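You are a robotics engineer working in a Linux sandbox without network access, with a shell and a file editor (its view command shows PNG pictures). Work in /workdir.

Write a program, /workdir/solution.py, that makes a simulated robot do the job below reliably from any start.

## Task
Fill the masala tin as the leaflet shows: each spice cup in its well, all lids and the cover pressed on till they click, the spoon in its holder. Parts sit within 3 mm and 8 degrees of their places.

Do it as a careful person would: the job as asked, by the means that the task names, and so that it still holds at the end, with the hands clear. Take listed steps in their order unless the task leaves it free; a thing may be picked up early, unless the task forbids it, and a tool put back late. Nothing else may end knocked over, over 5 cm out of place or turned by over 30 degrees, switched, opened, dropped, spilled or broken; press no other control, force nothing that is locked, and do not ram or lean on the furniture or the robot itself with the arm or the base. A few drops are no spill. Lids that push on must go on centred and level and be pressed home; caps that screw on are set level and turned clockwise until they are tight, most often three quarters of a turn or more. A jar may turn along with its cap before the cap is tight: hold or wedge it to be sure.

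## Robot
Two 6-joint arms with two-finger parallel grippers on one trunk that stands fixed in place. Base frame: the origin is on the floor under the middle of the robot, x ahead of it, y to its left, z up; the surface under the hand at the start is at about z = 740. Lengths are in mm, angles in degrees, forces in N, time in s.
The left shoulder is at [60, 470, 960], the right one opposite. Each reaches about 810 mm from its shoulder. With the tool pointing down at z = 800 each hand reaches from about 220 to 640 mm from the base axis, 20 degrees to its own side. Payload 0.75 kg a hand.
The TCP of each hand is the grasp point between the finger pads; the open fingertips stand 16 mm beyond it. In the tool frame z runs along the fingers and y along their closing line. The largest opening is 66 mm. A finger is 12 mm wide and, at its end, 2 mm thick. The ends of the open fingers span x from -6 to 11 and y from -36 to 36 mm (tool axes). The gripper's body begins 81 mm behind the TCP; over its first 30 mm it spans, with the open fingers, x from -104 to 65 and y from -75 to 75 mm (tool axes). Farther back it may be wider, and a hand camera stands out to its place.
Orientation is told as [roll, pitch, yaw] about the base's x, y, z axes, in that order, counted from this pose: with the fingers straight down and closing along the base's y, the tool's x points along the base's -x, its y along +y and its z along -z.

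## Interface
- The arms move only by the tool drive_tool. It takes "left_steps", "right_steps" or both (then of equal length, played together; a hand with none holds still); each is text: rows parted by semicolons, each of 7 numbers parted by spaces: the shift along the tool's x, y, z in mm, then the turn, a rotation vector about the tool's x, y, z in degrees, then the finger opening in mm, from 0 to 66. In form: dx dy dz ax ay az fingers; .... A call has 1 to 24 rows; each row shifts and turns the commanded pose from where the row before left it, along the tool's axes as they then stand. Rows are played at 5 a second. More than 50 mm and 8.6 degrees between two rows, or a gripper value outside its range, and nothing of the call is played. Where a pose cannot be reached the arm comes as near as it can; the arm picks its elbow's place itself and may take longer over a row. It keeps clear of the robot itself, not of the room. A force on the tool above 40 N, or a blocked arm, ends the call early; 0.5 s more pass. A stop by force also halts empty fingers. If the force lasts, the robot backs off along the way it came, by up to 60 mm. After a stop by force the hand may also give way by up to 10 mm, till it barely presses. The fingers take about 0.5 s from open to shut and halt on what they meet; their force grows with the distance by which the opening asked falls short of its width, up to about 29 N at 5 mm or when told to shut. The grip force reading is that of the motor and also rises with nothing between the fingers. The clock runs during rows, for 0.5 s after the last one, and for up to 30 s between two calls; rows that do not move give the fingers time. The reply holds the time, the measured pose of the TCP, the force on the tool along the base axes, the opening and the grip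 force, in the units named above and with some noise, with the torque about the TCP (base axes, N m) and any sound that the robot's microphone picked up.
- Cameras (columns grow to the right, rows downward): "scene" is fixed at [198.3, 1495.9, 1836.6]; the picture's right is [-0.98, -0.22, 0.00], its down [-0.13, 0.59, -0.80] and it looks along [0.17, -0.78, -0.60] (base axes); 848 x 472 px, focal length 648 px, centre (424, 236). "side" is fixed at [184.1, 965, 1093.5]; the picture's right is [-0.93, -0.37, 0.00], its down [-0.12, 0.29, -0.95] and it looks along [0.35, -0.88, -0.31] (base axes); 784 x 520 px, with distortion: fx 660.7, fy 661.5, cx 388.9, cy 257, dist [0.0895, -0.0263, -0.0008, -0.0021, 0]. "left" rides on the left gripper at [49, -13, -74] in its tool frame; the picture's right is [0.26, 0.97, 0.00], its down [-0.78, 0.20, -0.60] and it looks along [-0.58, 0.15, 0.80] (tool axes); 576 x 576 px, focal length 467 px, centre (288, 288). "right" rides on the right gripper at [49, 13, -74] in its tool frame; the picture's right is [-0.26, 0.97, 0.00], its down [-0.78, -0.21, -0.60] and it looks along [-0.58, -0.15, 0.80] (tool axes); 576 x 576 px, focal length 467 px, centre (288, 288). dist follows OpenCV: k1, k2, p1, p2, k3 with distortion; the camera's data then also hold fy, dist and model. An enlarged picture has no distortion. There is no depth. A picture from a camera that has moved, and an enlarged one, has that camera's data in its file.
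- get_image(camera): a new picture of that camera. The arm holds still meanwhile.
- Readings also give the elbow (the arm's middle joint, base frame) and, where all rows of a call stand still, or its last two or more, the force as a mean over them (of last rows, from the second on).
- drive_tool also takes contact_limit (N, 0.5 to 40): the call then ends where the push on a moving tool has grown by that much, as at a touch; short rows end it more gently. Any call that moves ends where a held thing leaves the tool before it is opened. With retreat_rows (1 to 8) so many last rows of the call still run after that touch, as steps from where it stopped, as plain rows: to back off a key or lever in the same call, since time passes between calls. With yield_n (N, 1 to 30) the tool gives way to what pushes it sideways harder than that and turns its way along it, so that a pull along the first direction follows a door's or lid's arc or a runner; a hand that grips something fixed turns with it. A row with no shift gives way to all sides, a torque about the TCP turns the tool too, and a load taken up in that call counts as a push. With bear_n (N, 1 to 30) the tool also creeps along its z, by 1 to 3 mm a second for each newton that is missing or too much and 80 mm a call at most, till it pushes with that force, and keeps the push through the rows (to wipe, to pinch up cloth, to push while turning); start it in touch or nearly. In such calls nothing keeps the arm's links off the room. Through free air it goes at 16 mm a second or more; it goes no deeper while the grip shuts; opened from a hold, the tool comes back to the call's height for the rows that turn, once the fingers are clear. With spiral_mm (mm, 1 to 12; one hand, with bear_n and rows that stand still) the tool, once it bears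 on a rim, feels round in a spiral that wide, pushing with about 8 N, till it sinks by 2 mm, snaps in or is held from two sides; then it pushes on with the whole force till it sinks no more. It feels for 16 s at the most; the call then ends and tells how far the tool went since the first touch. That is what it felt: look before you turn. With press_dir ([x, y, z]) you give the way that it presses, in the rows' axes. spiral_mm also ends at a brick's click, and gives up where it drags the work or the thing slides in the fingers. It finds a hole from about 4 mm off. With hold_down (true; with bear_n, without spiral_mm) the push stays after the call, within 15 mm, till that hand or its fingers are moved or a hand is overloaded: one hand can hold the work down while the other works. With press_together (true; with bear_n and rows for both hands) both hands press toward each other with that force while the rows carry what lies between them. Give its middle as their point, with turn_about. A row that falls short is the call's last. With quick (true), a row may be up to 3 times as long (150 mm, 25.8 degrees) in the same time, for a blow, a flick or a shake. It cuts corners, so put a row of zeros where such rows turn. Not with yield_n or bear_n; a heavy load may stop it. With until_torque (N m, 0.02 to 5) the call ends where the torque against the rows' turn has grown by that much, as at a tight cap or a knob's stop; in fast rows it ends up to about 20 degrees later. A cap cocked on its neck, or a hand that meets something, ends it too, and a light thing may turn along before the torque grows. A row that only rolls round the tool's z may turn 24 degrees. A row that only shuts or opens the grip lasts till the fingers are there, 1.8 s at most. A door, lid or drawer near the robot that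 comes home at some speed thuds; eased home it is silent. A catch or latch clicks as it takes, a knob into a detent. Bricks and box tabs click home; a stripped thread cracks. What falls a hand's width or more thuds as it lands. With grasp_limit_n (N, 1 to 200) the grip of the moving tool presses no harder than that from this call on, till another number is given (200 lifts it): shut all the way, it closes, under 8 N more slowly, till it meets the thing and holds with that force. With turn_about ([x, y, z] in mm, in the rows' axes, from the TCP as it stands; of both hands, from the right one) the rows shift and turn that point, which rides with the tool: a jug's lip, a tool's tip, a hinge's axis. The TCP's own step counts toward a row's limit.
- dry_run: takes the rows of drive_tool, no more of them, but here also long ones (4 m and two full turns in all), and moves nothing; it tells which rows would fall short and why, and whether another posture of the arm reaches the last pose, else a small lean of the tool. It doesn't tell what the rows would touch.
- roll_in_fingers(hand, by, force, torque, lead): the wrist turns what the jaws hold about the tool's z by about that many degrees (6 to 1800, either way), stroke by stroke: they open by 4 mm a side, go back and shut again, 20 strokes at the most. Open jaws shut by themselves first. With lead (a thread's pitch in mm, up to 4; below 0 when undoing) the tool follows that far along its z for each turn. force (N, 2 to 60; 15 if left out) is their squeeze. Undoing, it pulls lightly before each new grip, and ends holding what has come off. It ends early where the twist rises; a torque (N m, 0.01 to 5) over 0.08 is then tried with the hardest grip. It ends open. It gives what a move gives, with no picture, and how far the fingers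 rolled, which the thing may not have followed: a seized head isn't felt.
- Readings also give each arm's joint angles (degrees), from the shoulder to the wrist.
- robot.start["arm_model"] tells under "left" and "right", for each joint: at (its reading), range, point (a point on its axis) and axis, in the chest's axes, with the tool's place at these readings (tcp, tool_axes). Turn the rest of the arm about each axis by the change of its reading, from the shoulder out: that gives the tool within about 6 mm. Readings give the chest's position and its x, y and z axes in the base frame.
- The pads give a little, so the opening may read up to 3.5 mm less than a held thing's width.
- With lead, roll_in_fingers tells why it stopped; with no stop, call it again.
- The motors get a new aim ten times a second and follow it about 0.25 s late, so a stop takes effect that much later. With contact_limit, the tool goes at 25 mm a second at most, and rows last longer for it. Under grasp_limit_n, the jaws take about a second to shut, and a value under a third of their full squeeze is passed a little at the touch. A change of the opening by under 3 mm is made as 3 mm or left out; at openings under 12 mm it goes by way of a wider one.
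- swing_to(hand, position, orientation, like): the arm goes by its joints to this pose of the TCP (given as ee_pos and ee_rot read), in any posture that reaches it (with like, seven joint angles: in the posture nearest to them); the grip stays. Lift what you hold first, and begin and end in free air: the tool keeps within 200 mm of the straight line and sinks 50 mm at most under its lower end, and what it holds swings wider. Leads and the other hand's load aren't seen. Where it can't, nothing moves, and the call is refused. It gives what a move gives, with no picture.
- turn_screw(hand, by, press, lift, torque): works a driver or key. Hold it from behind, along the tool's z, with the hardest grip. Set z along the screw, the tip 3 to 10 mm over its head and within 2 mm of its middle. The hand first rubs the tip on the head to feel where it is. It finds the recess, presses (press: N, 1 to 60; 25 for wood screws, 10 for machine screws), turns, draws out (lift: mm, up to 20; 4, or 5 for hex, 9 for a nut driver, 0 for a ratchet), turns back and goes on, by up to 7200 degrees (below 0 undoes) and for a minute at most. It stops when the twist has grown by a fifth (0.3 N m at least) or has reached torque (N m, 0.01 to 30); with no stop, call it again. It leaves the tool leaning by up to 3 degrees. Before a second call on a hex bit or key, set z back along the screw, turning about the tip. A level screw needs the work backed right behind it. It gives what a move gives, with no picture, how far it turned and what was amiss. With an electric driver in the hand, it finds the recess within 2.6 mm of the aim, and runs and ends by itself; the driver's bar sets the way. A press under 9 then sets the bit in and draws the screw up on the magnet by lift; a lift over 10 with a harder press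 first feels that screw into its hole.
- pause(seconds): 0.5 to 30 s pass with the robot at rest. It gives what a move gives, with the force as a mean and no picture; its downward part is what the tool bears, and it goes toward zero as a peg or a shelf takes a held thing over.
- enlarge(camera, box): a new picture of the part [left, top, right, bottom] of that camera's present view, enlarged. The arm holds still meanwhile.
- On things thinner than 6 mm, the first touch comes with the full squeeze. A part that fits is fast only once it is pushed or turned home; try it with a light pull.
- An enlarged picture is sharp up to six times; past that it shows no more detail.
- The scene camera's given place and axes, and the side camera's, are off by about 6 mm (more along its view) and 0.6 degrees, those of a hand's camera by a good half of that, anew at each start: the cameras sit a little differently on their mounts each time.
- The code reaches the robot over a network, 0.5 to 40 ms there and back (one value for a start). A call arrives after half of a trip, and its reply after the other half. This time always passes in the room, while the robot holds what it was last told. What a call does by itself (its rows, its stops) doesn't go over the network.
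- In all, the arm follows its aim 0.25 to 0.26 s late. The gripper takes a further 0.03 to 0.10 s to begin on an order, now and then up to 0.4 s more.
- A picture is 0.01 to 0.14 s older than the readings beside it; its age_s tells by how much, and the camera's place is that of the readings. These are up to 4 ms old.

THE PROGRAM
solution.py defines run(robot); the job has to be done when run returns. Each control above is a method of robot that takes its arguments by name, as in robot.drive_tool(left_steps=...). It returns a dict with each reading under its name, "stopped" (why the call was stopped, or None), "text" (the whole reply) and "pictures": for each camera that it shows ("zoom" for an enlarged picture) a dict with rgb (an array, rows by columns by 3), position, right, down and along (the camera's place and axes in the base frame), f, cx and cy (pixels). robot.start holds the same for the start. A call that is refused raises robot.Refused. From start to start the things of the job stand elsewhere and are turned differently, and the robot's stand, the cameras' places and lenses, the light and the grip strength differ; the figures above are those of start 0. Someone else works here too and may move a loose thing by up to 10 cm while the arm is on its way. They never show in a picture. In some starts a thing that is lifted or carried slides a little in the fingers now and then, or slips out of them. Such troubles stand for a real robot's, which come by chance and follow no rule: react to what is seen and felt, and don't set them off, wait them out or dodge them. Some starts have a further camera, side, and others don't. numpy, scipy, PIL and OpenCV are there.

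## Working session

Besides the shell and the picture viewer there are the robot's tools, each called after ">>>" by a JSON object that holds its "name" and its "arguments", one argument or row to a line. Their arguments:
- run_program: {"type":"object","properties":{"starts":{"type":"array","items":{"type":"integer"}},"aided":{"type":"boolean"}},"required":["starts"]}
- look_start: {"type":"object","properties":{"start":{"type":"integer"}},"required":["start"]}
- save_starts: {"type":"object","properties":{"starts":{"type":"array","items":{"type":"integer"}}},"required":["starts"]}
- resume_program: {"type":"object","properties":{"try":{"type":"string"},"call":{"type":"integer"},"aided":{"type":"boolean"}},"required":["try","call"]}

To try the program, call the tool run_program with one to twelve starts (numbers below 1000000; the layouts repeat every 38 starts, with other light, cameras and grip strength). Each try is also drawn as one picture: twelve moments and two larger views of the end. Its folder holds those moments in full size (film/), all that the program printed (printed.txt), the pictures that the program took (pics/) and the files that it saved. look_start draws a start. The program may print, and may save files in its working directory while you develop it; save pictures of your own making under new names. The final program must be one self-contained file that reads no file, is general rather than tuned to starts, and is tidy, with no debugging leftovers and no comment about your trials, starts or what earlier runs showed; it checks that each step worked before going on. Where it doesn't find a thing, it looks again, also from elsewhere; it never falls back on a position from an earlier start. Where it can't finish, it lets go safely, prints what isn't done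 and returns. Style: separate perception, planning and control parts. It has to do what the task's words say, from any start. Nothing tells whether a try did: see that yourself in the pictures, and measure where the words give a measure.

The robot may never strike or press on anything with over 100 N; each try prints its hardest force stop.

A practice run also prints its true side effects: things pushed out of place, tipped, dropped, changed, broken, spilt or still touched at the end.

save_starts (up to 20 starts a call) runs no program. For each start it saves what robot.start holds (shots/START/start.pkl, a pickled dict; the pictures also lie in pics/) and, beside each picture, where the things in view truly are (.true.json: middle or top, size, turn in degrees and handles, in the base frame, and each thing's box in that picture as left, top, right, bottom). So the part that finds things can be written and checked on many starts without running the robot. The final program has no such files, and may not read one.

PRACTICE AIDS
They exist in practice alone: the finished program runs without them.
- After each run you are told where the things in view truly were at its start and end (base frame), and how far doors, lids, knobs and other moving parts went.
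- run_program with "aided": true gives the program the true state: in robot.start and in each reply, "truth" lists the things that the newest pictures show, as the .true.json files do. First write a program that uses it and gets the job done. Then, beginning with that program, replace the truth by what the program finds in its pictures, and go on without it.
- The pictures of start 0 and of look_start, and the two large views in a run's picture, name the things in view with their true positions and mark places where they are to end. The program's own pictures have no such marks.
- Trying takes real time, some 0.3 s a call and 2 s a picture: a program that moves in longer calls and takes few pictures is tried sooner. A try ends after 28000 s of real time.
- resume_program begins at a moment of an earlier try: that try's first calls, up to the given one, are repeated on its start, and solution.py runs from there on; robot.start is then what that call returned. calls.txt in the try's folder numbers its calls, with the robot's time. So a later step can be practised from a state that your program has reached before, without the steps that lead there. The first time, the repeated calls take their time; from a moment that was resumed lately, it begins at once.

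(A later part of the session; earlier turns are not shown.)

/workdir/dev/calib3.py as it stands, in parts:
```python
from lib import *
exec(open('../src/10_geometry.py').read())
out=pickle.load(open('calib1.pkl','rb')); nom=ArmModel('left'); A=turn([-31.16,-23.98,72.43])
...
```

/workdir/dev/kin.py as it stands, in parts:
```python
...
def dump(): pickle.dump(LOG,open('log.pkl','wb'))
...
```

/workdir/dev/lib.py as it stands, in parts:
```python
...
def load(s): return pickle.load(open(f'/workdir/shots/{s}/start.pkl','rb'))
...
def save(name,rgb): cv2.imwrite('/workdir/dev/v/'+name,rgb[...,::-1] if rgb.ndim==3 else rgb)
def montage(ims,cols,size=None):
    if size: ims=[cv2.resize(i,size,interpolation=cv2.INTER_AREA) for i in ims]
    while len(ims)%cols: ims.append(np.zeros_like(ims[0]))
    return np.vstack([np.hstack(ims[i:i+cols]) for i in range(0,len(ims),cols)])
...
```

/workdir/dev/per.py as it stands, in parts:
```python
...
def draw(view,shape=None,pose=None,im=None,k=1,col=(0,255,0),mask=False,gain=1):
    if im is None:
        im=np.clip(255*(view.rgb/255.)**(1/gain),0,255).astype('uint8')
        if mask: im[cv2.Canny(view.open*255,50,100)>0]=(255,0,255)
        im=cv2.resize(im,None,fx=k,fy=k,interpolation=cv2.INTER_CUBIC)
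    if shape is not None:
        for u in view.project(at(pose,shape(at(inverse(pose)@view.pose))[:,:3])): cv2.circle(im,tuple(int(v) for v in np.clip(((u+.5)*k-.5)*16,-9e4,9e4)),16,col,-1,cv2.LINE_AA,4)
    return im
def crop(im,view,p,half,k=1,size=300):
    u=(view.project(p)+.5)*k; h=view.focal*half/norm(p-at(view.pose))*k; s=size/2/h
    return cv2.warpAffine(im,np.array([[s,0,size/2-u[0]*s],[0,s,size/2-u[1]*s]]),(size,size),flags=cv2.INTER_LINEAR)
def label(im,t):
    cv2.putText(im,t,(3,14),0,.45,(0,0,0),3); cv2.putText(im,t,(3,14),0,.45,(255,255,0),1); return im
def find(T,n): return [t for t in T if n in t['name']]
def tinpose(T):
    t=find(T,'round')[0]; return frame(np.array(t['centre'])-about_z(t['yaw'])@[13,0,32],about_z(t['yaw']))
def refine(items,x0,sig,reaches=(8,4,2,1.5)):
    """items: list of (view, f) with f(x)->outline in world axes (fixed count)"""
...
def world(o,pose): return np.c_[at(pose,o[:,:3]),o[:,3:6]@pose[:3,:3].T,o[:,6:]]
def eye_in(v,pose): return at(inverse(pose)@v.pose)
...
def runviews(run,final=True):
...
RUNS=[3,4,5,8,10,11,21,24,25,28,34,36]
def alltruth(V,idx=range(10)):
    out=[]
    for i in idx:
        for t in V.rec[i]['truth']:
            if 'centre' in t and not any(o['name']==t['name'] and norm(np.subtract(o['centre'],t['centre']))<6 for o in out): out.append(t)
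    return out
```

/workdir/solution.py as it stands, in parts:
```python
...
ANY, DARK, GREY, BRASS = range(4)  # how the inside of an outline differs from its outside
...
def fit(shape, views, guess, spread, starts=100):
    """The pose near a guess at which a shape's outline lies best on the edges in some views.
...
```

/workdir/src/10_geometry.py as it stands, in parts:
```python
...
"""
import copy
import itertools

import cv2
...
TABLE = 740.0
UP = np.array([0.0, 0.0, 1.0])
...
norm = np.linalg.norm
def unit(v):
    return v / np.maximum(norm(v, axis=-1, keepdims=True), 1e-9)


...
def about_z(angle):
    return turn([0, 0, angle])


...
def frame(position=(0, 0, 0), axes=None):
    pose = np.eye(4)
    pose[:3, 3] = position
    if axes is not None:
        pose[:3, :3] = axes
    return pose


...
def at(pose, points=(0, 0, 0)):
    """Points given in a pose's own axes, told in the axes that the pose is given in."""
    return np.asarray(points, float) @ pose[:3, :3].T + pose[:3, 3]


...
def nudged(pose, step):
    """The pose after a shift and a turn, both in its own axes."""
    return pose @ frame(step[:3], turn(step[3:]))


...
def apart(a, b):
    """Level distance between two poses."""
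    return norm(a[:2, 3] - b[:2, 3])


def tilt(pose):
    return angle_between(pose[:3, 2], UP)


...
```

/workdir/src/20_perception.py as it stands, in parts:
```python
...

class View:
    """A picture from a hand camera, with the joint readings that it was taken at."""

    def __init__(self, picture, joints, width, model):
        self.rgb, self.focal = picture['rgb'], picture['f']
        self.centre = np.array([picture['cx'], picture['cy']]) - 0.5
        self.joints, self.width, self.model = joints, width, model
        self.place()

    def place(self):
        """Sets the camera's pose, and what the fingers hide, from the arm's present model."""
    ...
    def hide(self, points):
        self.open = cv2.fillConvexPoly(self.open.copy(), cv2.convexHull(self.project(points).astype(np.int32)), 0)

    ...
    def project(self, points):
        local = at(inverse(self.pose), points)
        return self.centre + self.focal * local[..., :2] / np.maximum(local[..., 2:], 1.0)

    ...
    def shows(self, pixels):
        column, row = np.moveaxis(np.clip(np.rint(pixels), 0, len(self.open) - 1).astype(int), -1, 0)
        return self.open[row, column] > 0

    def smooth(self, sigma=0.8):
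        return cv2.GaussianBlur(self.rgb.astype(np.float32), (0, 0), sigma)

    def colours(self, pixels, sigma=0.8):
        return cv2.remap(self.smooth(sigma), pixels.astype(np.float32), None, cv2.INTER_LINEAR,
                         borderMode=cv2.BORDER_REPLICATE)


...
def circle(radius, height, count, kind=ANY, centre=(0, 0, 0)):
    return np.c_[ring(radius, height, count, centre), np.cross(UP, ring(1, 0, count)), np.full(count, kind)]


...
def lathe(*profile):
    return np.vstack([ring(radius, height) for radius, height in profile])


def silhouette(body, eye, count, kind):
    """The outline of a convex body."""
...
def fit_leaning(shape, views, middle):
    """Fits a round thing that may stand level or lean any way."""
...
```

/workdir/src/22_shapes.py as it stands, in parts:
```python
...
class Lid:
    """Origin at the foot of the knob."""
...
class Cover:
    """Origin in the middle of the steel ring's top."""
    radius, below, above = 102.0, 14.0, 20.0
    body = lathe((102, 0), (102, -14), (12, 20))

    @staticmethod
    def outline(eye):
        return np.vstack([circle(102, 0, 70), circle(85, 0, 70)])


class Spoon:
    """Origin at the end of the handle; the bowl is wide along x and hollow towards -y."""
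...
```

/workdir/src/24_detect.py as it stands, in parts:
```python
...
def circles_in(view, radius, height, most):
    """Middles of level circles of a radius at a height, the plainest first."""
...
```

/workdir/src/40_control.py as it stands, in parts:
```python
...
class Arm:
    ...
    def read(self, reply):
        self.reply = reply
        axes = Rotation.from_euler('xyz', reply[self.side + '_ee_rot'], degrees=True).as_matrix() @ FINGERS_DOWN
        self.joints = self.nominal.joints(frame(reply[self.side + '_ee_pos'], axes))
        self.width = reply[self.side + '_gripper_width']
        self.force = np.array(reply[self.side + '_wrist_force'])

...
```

View /workdir/dev/v/z.png

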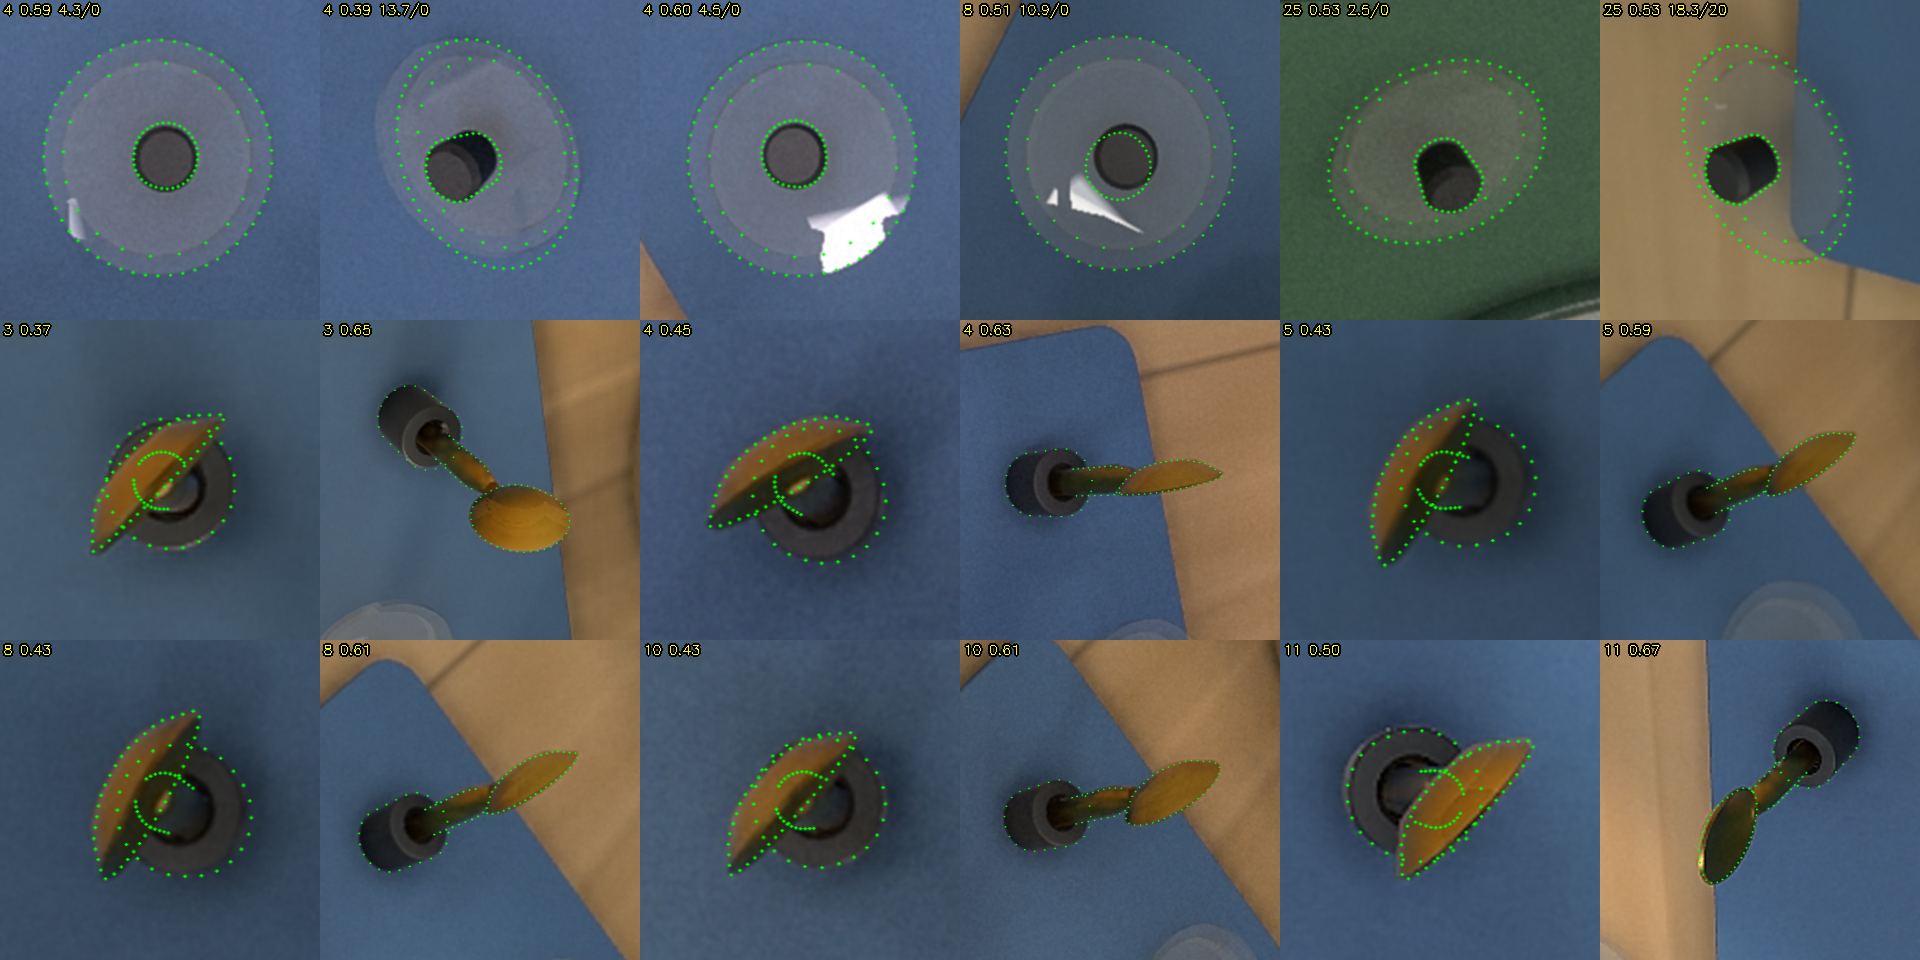

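```bash
cd /workdir/dev && cat > t.py <<'E'
from per import *
ims=[]
for s in (3,5,10):
    V=runviews('012_start%d'%s)
    for i in (28,29):
        v=V[i]; f=max([fit(Cover.outline,[v],frame(p),[5,5,4,1,1,0]) for p in circles_in(v,85,762,2)],key=lambda f:f.support); print(at(f.pose),f.support,find(v.truth,'cover'))
        ims.append(draw(v,Cover.outline,f.pose,k=1.1))
save('z.png',montage([ims[i] for i in (0,2,4,1,3,5)],3))
E
python t.py
```

```text
[ 489.35 -281.04  760.44] 0.6017458085116592 []
[ 491.65 -281.44  761.22] 0.6591237325551232 []
[ 489.52 -433.38  762.9 ] 0.6003774671573593 []
[ 490.31 -434.42  763.57] 0.6487461394294387 []
[ 522.57 -344.24  761.73] 0.6296361420414491 [{'name': 'spice tin cover', 'centre': [519.0, -342.0, 765.0], 'size': [204.0, 204.0, 34.0], 'yaw': 49.0, 'tilt': 0, 'foot_top_z': [748.0, 782.0]}]
[ 523.63 -345.54  762.14] 0.6796568929219748 [{'name': 'spice tin cover', 'centre': [519.0, -342.0, 765.0], 'size': [204.0, 204.0, 34.0], 'yaw': 49.0, 'tilt': 0, 'foot_top_z': [748.0, 782.0]}]
```

View /workdir/dev/v/z.png

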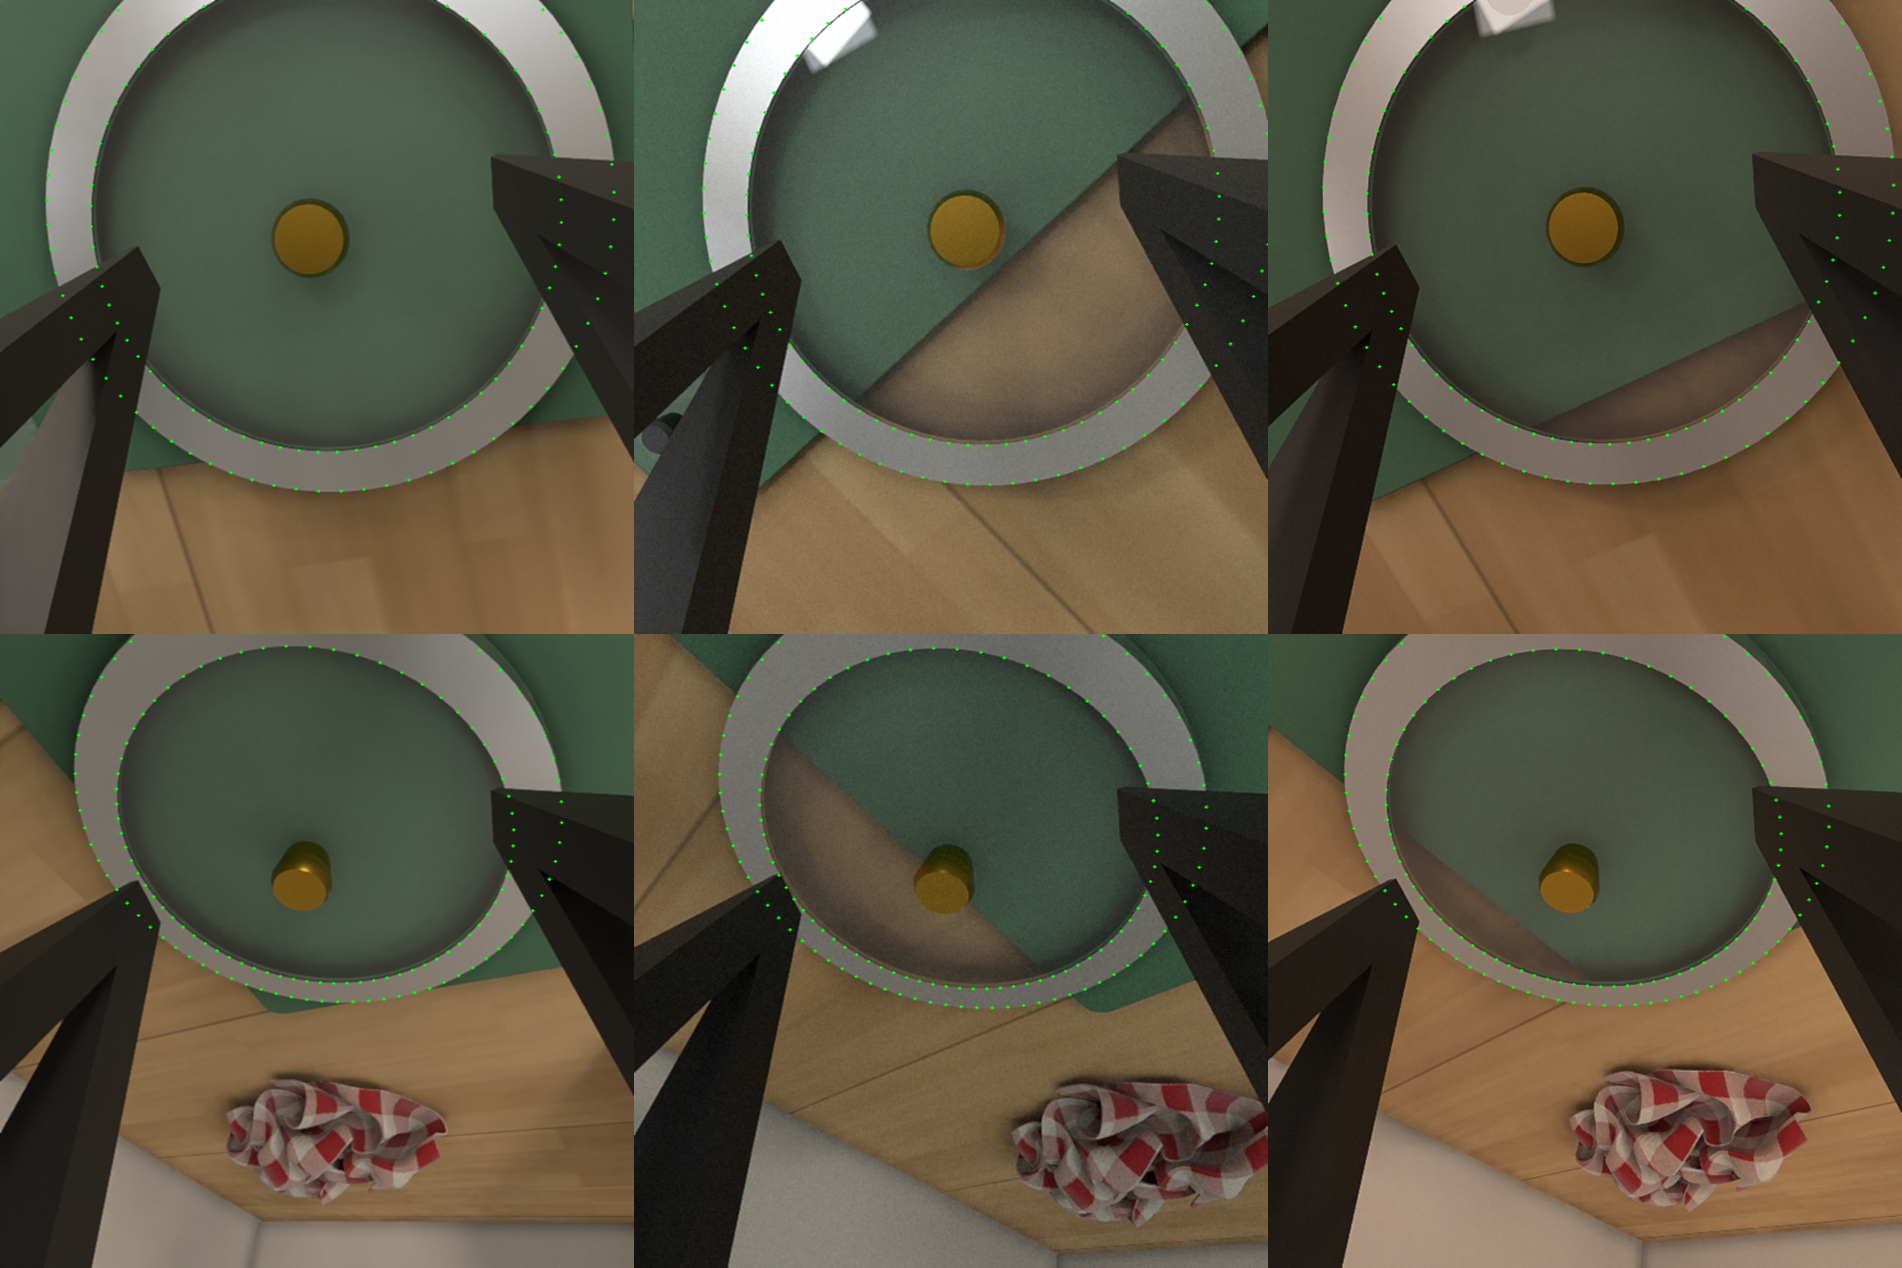

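```bash
cd /workdir/dev && cat > t.py <<'E'
from per import *
ims=[];X=[]
for s in RUNS:
    V=runviews('012_start%d'%s); vs=[V[28],V[29]]; P=[]
    for v in vs:
        f=max([fit(Cover.outline,[v],frame(p),[5,5,4,1,1,0]) for p in circles_in(v,85,762,2)],key=lambda f:f.support); P.append(f.pose)
    def mk(k):
        def f(x):
            pose=nudged(P[k],np.r_[x[7+5*k:12+5*k],0]); eye=eye_in(vs[k],pose)
            knob=lathe((x[1],x[2]),(x[3],x[4]),(x[5],x[6]))
            return world(np.vstack([circle(102,0,70),circle(x[0],0,70),silhouette(knob,eye,40,BRASS),circle(x[5],x[6],20)]),pose)
        return f
    x=refine([(vs[0],mk(0)),(vs[1],mk(1))],[85,10,0,11,17,9.5,20]+[0]*10,[1,1,.01,1,2,1,2]+[2,2,3,1,1]*2,(5,3,2,1.5)); X.append(x[:7]); print(s,x[:7],[at(nudged(P[k],np.r_[x[7+5*k:12+5*k],0]))[2].round(1) for k in (0,1)])
    if len(ims)<4:
        v=vs[1]; ims.append(crop(draw(v,lambda e:mk(1)(x),np.eye(4),k=4,gain=1.5),v,at(P[1],[0,0,10]),25,k=4,size=450))
print(np.median(X,0))
for s in (3,4,5,8):
    V=runviews('012_start%d'%s); v=V[28]; p=max([fit(Cover.outline,[v],frame(p),[5,5,4,1,1,0]) for p in circles_in(v,85,762,2)],key=lambda f:f.support).pose
    best=max([V[i] for i in (1,23,24,25,26,27,30,31,32,33)],key=lambda v:v.shows(v.project(at(p)+102*unit((at(v.pose)-at(p))*[1,1,0])))*(apart(v.pose,p)-102)/norm(at(v.pose)-at(p))**2)
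    ims.append(crop(draw(best,lambda e:np.vstack([circle(102,h,100) for h in (0,-7,-14)]),p,k=3,gain=1.5),best,at(p)+102*unit((at(best.pose)-at(p))*[1,1,0]),50,k=3,size=450))
save('z.png',montage(ims,4))
E
python t.py | grep -v matched
```

```text
3 [84.21  9.58 -0.   12.56 16.23 11.07 20.61] [np.float64(761.7), np.float64(761.7)]
4 [84.27  9.73 -0.   12.61 16.33 11.07 20.64] [np.float64(761.2), np.float64(760.8)]
5 [84.24  9.58 -0.   12.66 15.96 11.06 20.36] [np.float64(764.1), np.float64(764.1)]
8 [84.24  9.61 -0.   12.55 15.84 11.08 20.62] [np.float64(762.0), np.float64(761.6)]
10 [84.26  9.63  0.   12.63 16.24 11.08 20.63] [np.float64(763.0), np.float64(762.7)]
11 [84.26  9.69 -0.   12.54 15.01 11.09 20.55] [np.float64(761.1), np.float64(761.8)]
21 [84.2   9.51 -0.   12.49 16.23 11.09 20.5 ] [np.float64(762.6), np.float64(763.0)]
24 [84.29  9.76  0.   10.85 17.05 11.01 20.76] [np.float64(763.2), np.float64(763.0)]
25 [84.14  9.5   0.   12.51 16.57 11.09 20.41] [np.float64(762.3), np.float64(763.3)]
28 [84.32  9.84  0.   10.76 17.11 10.94 20.69] [np.float64(760.9), np.float64(761.6)]
34 [84.25  9.69  0.   12.53 17.17 11.07 20.62] [np.float64(761.8), np.float64(762.3)]
36 [84.26  9.56 -0.   12.57 16.14 11.09 20.29] [np.float64(761.3), np.float64(761.6)]
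[84.25  9.62 -0.   12.55 16.24 11.08 20.61]
```

View /workdir/dev/v/z.png

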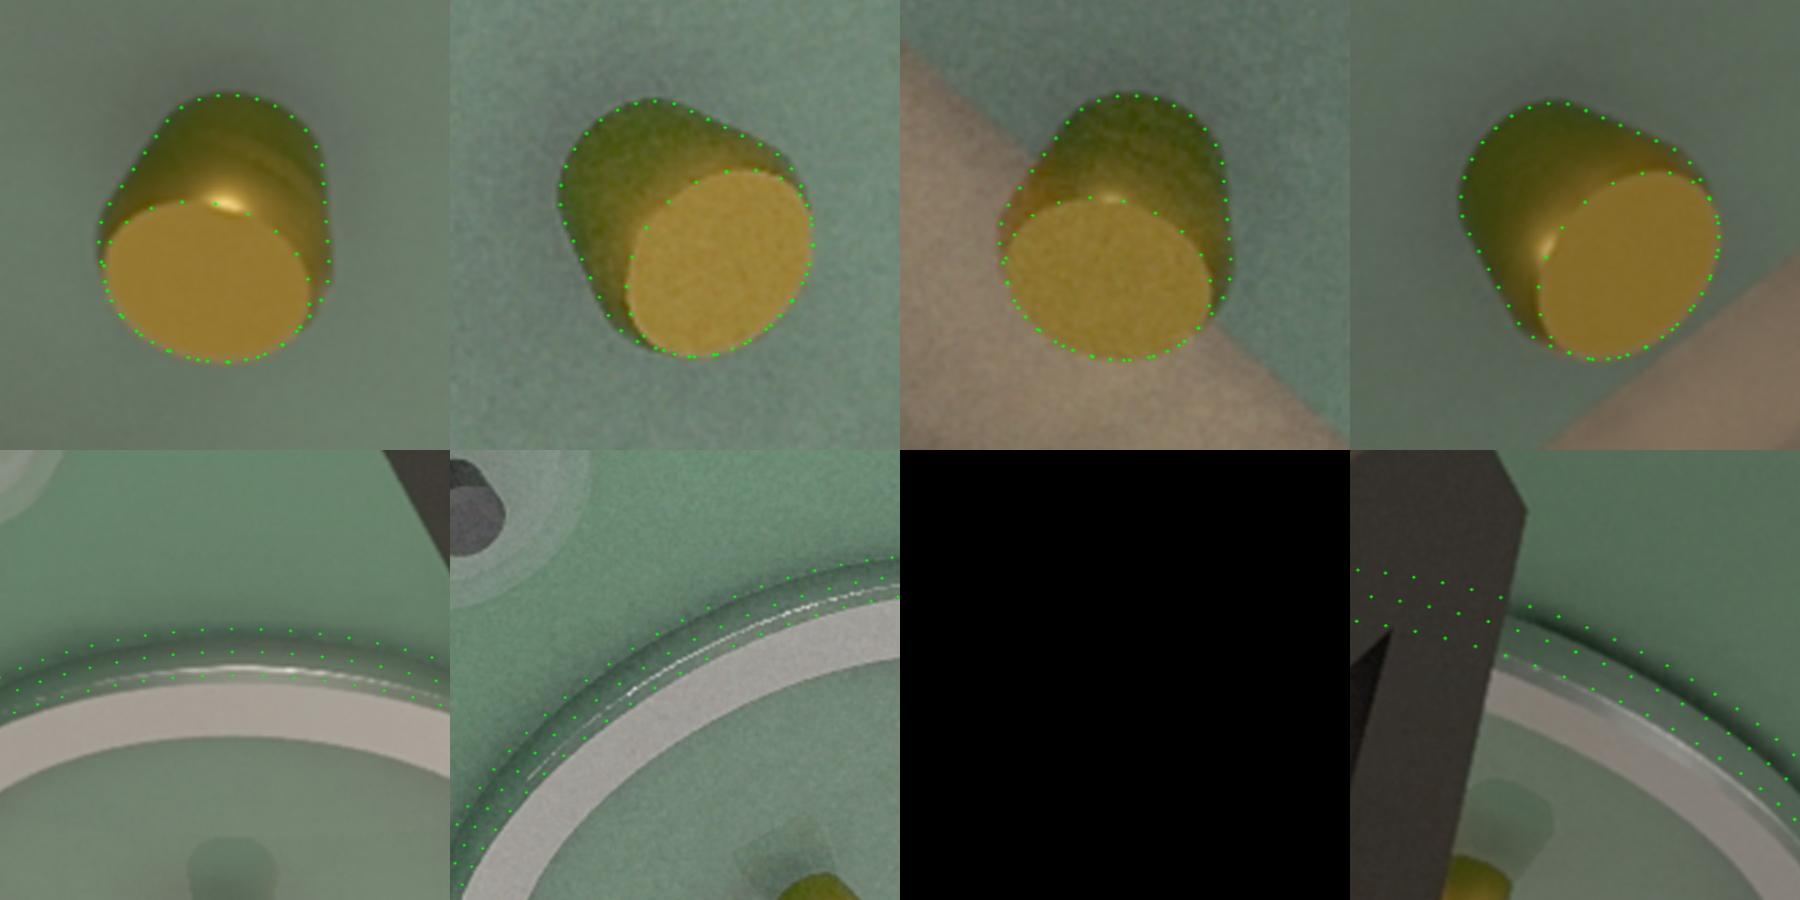

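```bash
cd /workdir && python - <<'E'
p='src/22_shapes.py'; s=open(p).read()
s=s.replace('''    body = lathe((102, 0), (102, -14), (12, 20))

    @staticmethod
    def outline(eye):
        return np.vstack([circle(102, 0, 70), circle(85, 0, 70)])''','''    knob = lathe((9.6, 0), (12.5, 16.2), (11.1, 20.5))
    body = np.vstack([knob, lathe((102, 0), (102, -14))])

    @staticmethod
    def outline(eye):
        steel = np.vstack([circle(102, 0, 70), circle(84.25, 0, 70)])
        return np.vstack([steel, silhouette(Cover.knob, eye, 40, BRASS), circle(11.1, 20.5, 16)])''')
open(p,'w').write(s)
E
cd dev && cat > t.py <<'E'
from per import *
GRID = np.stack(np.meshgrid(np.arange(150, 950, 2.0), np.arange(-800, 800, 2.0), [0], indexing='ij'), -1)[:, :, 0]
def plan_view(view, height):
    pixels = view.project(GRID + UP * height)
    steep = norm(GRID[..., :2] - at(view.pose)[:2], axis=-1) < 1.4 * (view.pose[2, 3] - height)
    return view.colours(pixels), view.shows(pixels) & steep
def dark_spots(view, height, most):
    colours, shown = plan_view(view, height)
    light = np.log(colours.max(-1) + 10)
    light = cv2.morphologyEx(light, cv2.MORPH_BLACKHAT, np.ones((17, 17), np.uint8))
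    spots = cv2.GaussianBlur(cv2.morphologyEx(light, cv2.MORPH_OPEN, np.ones((4, 4), np.uint8)), (0, 0), 2.5)
    peaks = (spots == cv2.dilate(spots, np.ones((15, 15)))) & (spots > 0.2) & shown
    return GRID[peaks][np.argsort(-spots[peaks])[:most]] + UP * height, np.sort(spots[peaks])[::-1]
if __name__=='__main__':
  R=[];t0=time.time()
  for s in RUNS:
    V=runviews('012_start%d'%s); A=alltruth(V,range(len(V))); T=find(A,'lid'); sp=np.array(find(A,'spoon')[0]['centre'])-UP*38.5
    for i in range(10):
        v=V[i]; tin=tinpose(A); v.hide(at(tin,lathe((106,0),(106,64))))
        for p,val in zip(*dark_spots(v,760,12)):
            f=fit_leaning(Lid.outline,[v],p-UP*5); g=fit(Spoon.standing,[v],frame(p-UP*12,about_z(-90)),[5,5,3,1,1,30],60)
            t=min(T,key=lambda t:norm(np.array(t['centre'])-at(f.pose))); e=at(f.pose)-t['centre']
            R.append((s,i,tuple(t['centre']),norm(e),val,f.support,f.share,tilt(f.pose),t['tilt'],f.pose,g.support,g.share,norm(at(g.pose)-sp),g.pose))
  pickle.dump(R,open('lids.pkl','wb')); print(time.time()-t0,len(R))
E
python t.py; cat > t2.py <<'E'
from per import *
R=pickle.load(open('lids.pkl','rb'))
g=[r for r in R if r[3]<22 and r[6]>.6]; b=[r for r in R if r[3]>=22 and r[6]>.6]
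print('good',len(g),np.percentile([r[5] for r in g],[0,2,10,50,90]),np.percentile([r[4] for r in g],[0,2,10,50,90]))
print('bad',len(b),np.percentile([r[5] for r in b],[50,90,98,100]),np.percentile([r[4] for r in b],[10,50,90]))
ims=[]
for r in sorted(b,key=lambda r:-r[5])[:24]+sorted(g,key=lambda r:r[5])[:16]:
    v=runviews('012_start%d'%r[0])[r[1]]; ims.append(label(crop(draw(v,lambda e:circle(28,0,16),r[9]),v,at(r[9]),45,size=200),'%d %d %.2f %.2f'%(r[0],r[1],r[5],r[4])))
save('z.png',montage(ims,8))
for s in RUNS: print(s,[(sum(1 for r in g if r[0]==s and r[2]==n),float(round(max(r[5] for r in g if r[0]==s and r[2]==n),2))) for n in sorted({r[2] for r in g if r[0]==s})],'spoon',np.array([r[10] for r in R if r[0]==s and r[12]<22]),round(max(r[10] for r in R if r[0]==s and r[12]>22 and r[11]>.6),2))
E
python t2.py
```

```text
135.6361973285675 1363
good 224 [0.49 0.57 0.63 0.71 0.77] [0.27 0.34 0.39 0.49 0.66]
bad 1106 [0.22 0.35 0.4  0.47] [0.26 0.42 0.72]
3 [(1, 0.72), (1, 0.71), (4, 0.78), (2, 0.81), (2, 0.73), (3, 0.75), (3, 0.73)] spoon [0.66 0.78 0.69] 0.36
4 [(1, 0.67), (4, 0.73), (4, 0.7), (3, 0.78), (2, 0.7), (2, 0.75), (2, 0.76)] spoon [0.67 0.7  0.65] 0.37
5 [(2, 0.71), (2, 0.77), (2, 0.72), (3, 0.7), (5, 0.78), (5, 0.75), (3, 0.6)] spoon [0.71 0.61 0.61 0.57] 0.36
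8 [(1, 0.67), (2, 0.7), (1, 0.7), (2, 0.68), (3, 0.77), (2, 0.74), (3, 0.76)] spoon [0.7  0.68 0.69 0.65] 0.38
10 [(3, 0.73), (2, 0.73), (1, 0.69), (5, 0.79), (3, 0.79), (2, 0.64), (2, 0.66)] spoon [0.67 0.69 0.65 0.83] 0.4
11 [(2, 0.74), (1, 0.73), (2, 0.69), (4, 0.81), (6, 0.81), (3, 0.83), (3, 0.72)] spoon [0.73 0.49 0.77 0.74] 0.34
21 [(2, 0.69), (2, 0.69), (1, 0.68), (4, 0.75), (6, 0.77), (3, 0.72), (2, 0.61)] spoon [0.67 0.63 0.67 0.61] 0.3
24 [(1, 0.77), (1, 0.7), (2, 0.76), (4, 0.72), (3, 0.67), (4, 0.71), (4, 0.62)] spoon [0.72 0.7  0.62 0.65] 0.34
25 [(1, 0.64), (1, 0.64), (4, 0.7), (4, 0.73), (2, 0.7), (3, 0.67), (2, 0.65)] spoon [0.66 0.63 0.62] 0.37
28 [(5, 0.72), (3, 0.73), (4, 0.73), (1, 0.64), (3, 0.73), (2, 0.66), (2, 0.59)] spoon [0.63 0.63 0.56] 0.36
34 [(2, 0.75), (4, 0.75), (1, 0.68), (5, 0.79), (3, 0.78), (2, 0.77), (2, 0.64)] spoon [0.71 0.67 0.64] 0.35
36 [(2, 0.73), (1, 0.7), (5, 0.73), (3, 0.82), (4, 0.71), (2, 0.64), (3, 0.68)] spoon [0.68 0.75 0.75 0.77 0.73] 0.33
```

View /workdir/dev/v/z.png

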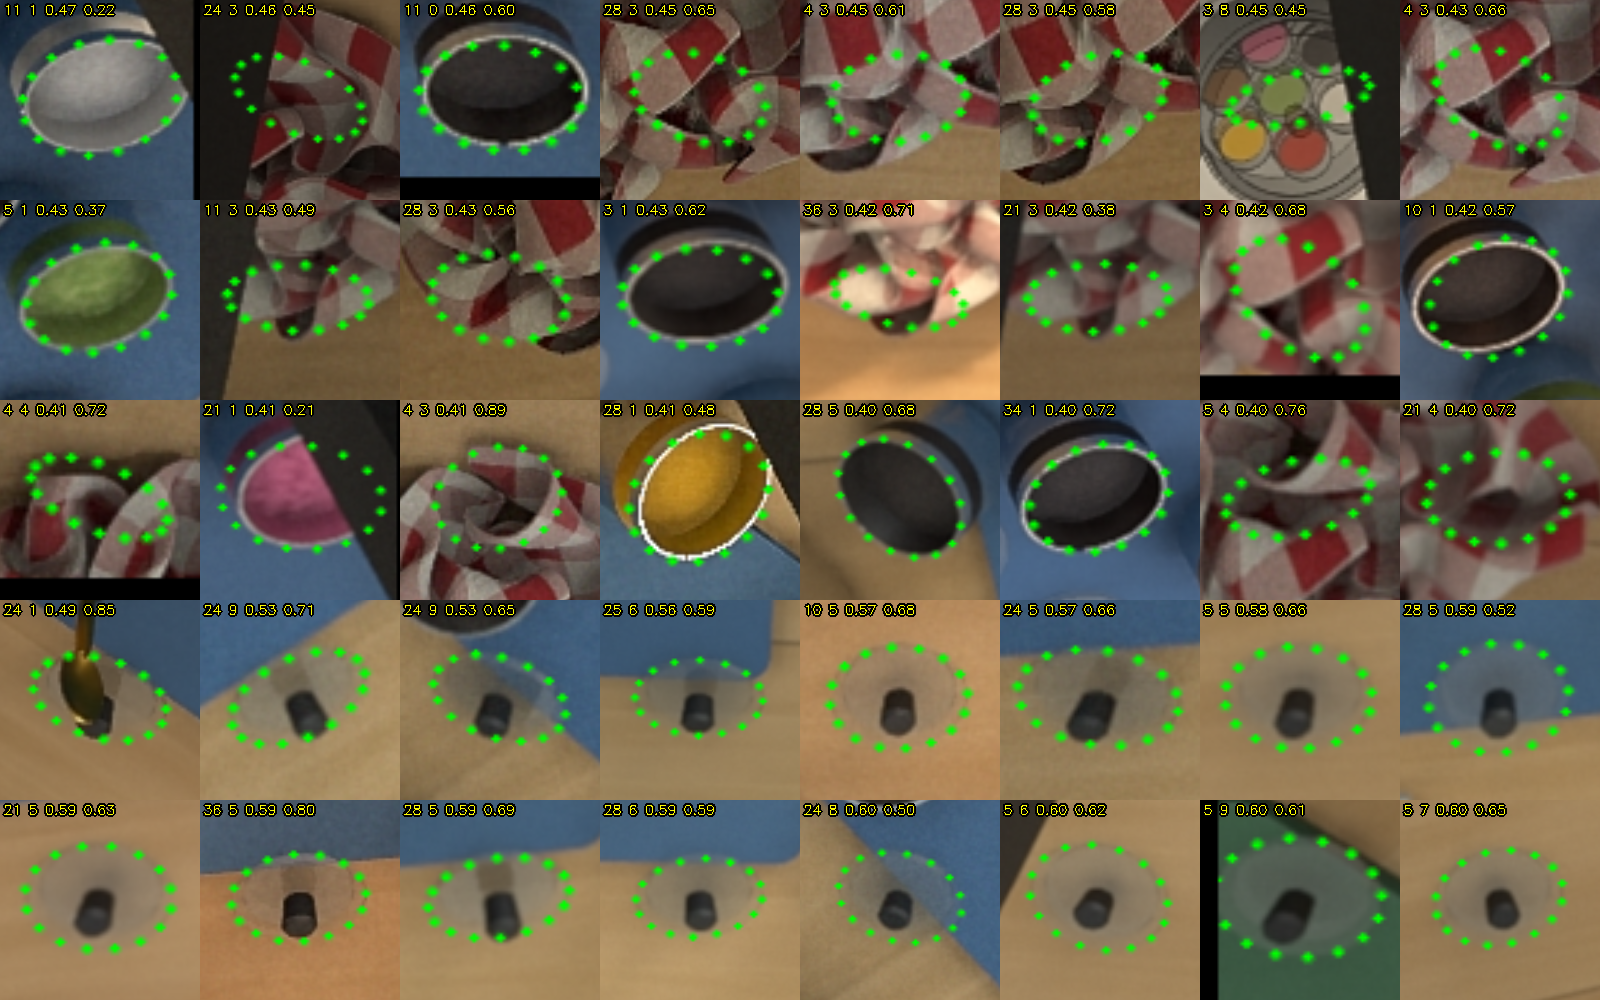

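```bash
cd /workdir && python - <<'E'
p='src/20_perception.py'; s=open(p).read()
s=s.replace('''    def smooth(self, sigma=0.8):
        return cv2.GaussianBlur(self.rgb.astype(np.float32), (0, 0), sigma)

    def colours(self, pixels, sigma=0.8):
        return cv2.remap(self.smooth(sigma), pixels.astype(np.float32), None, cv2.INTER_LINEAR,
                         borderMode=cv2.BORDER_REPLICATE)
''','''    @functools.lru_cache(maxsize=6)
    def smooth(self, sigma):
        return cv2.GaussianBlur(self.rgb.astype(np.float32), (0, 0), sigma)

    def colours(self, pixels):
        return cv2.remap(self.smooth(0.8), pixels.astype(np.float32), None, cv2.INTER_LINEAR,
                         borderMode=cv2.BORDER_REPLICATE)

    def from_above(self, height):
        """The picture laid on the grid at a height, and the cells that it shows."""
        pixels = self.project(GRID + UP * height)
        steep = norm(GRID[..., :2] - self.pose[:2, 3], axis=-1) < 1.4 * (self.pose[2, 3] - height)
        return self.colours(pixels), self.shows(pixels) & steep
''')
s=s.replace('''

class View:''','''
CELL = 2.0
GRID = np.stack(np.meshgrid(np.arange(150, 950, CELL), np.arange(-800, 800, CELL), [0], indexing='ij'), -1)[:, :, 0]


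class View:''',1)
open(p,'w').write(s)
p='src/10_geometry.py'; s=open(p).read(); s=s.replace("import copy\n","import copy\nimport functools\n"); open(p,'w').write(s)
E
cd dev && cat > t.py <<'E'
from per import *
ims=[]
for s in RUNS:
    V=runviews('012_start%d'%s); n=0; wood=0; mat=0; grey=0; S=0
    for i in range(10):
        c,m=V[i].from_above(TABLE); l=np.log(c+3); a=l[...,0]-l[...,1]; b=l[...,2]-l[...,1]
        w=(a>.12)&(a<.5)&(b<-.2)&(b>-.7)&(c[...,0]>70); t=(a<-.18)
        n=n+m; wood=wood+w*m; mat=mat+t*m; S=S+c*m[...,None]
    mos=(S/np.maximum(n,1)[...,None]).astype('uint8'); cl=(np.stack([wood,mat,n-wood-mat],-1)/np.maximum(n,1)[...,None]*255).astype('uint8')
    ims+= [label(cv2.resize(x[::-1,::-1].copy(),(480,240),interpolation=cv2.INTER_AREA),str(s)) for x in (mos,cl)]
save('z.png',montage(ims,4))
E
python t.py
```

```text
(no output)
```

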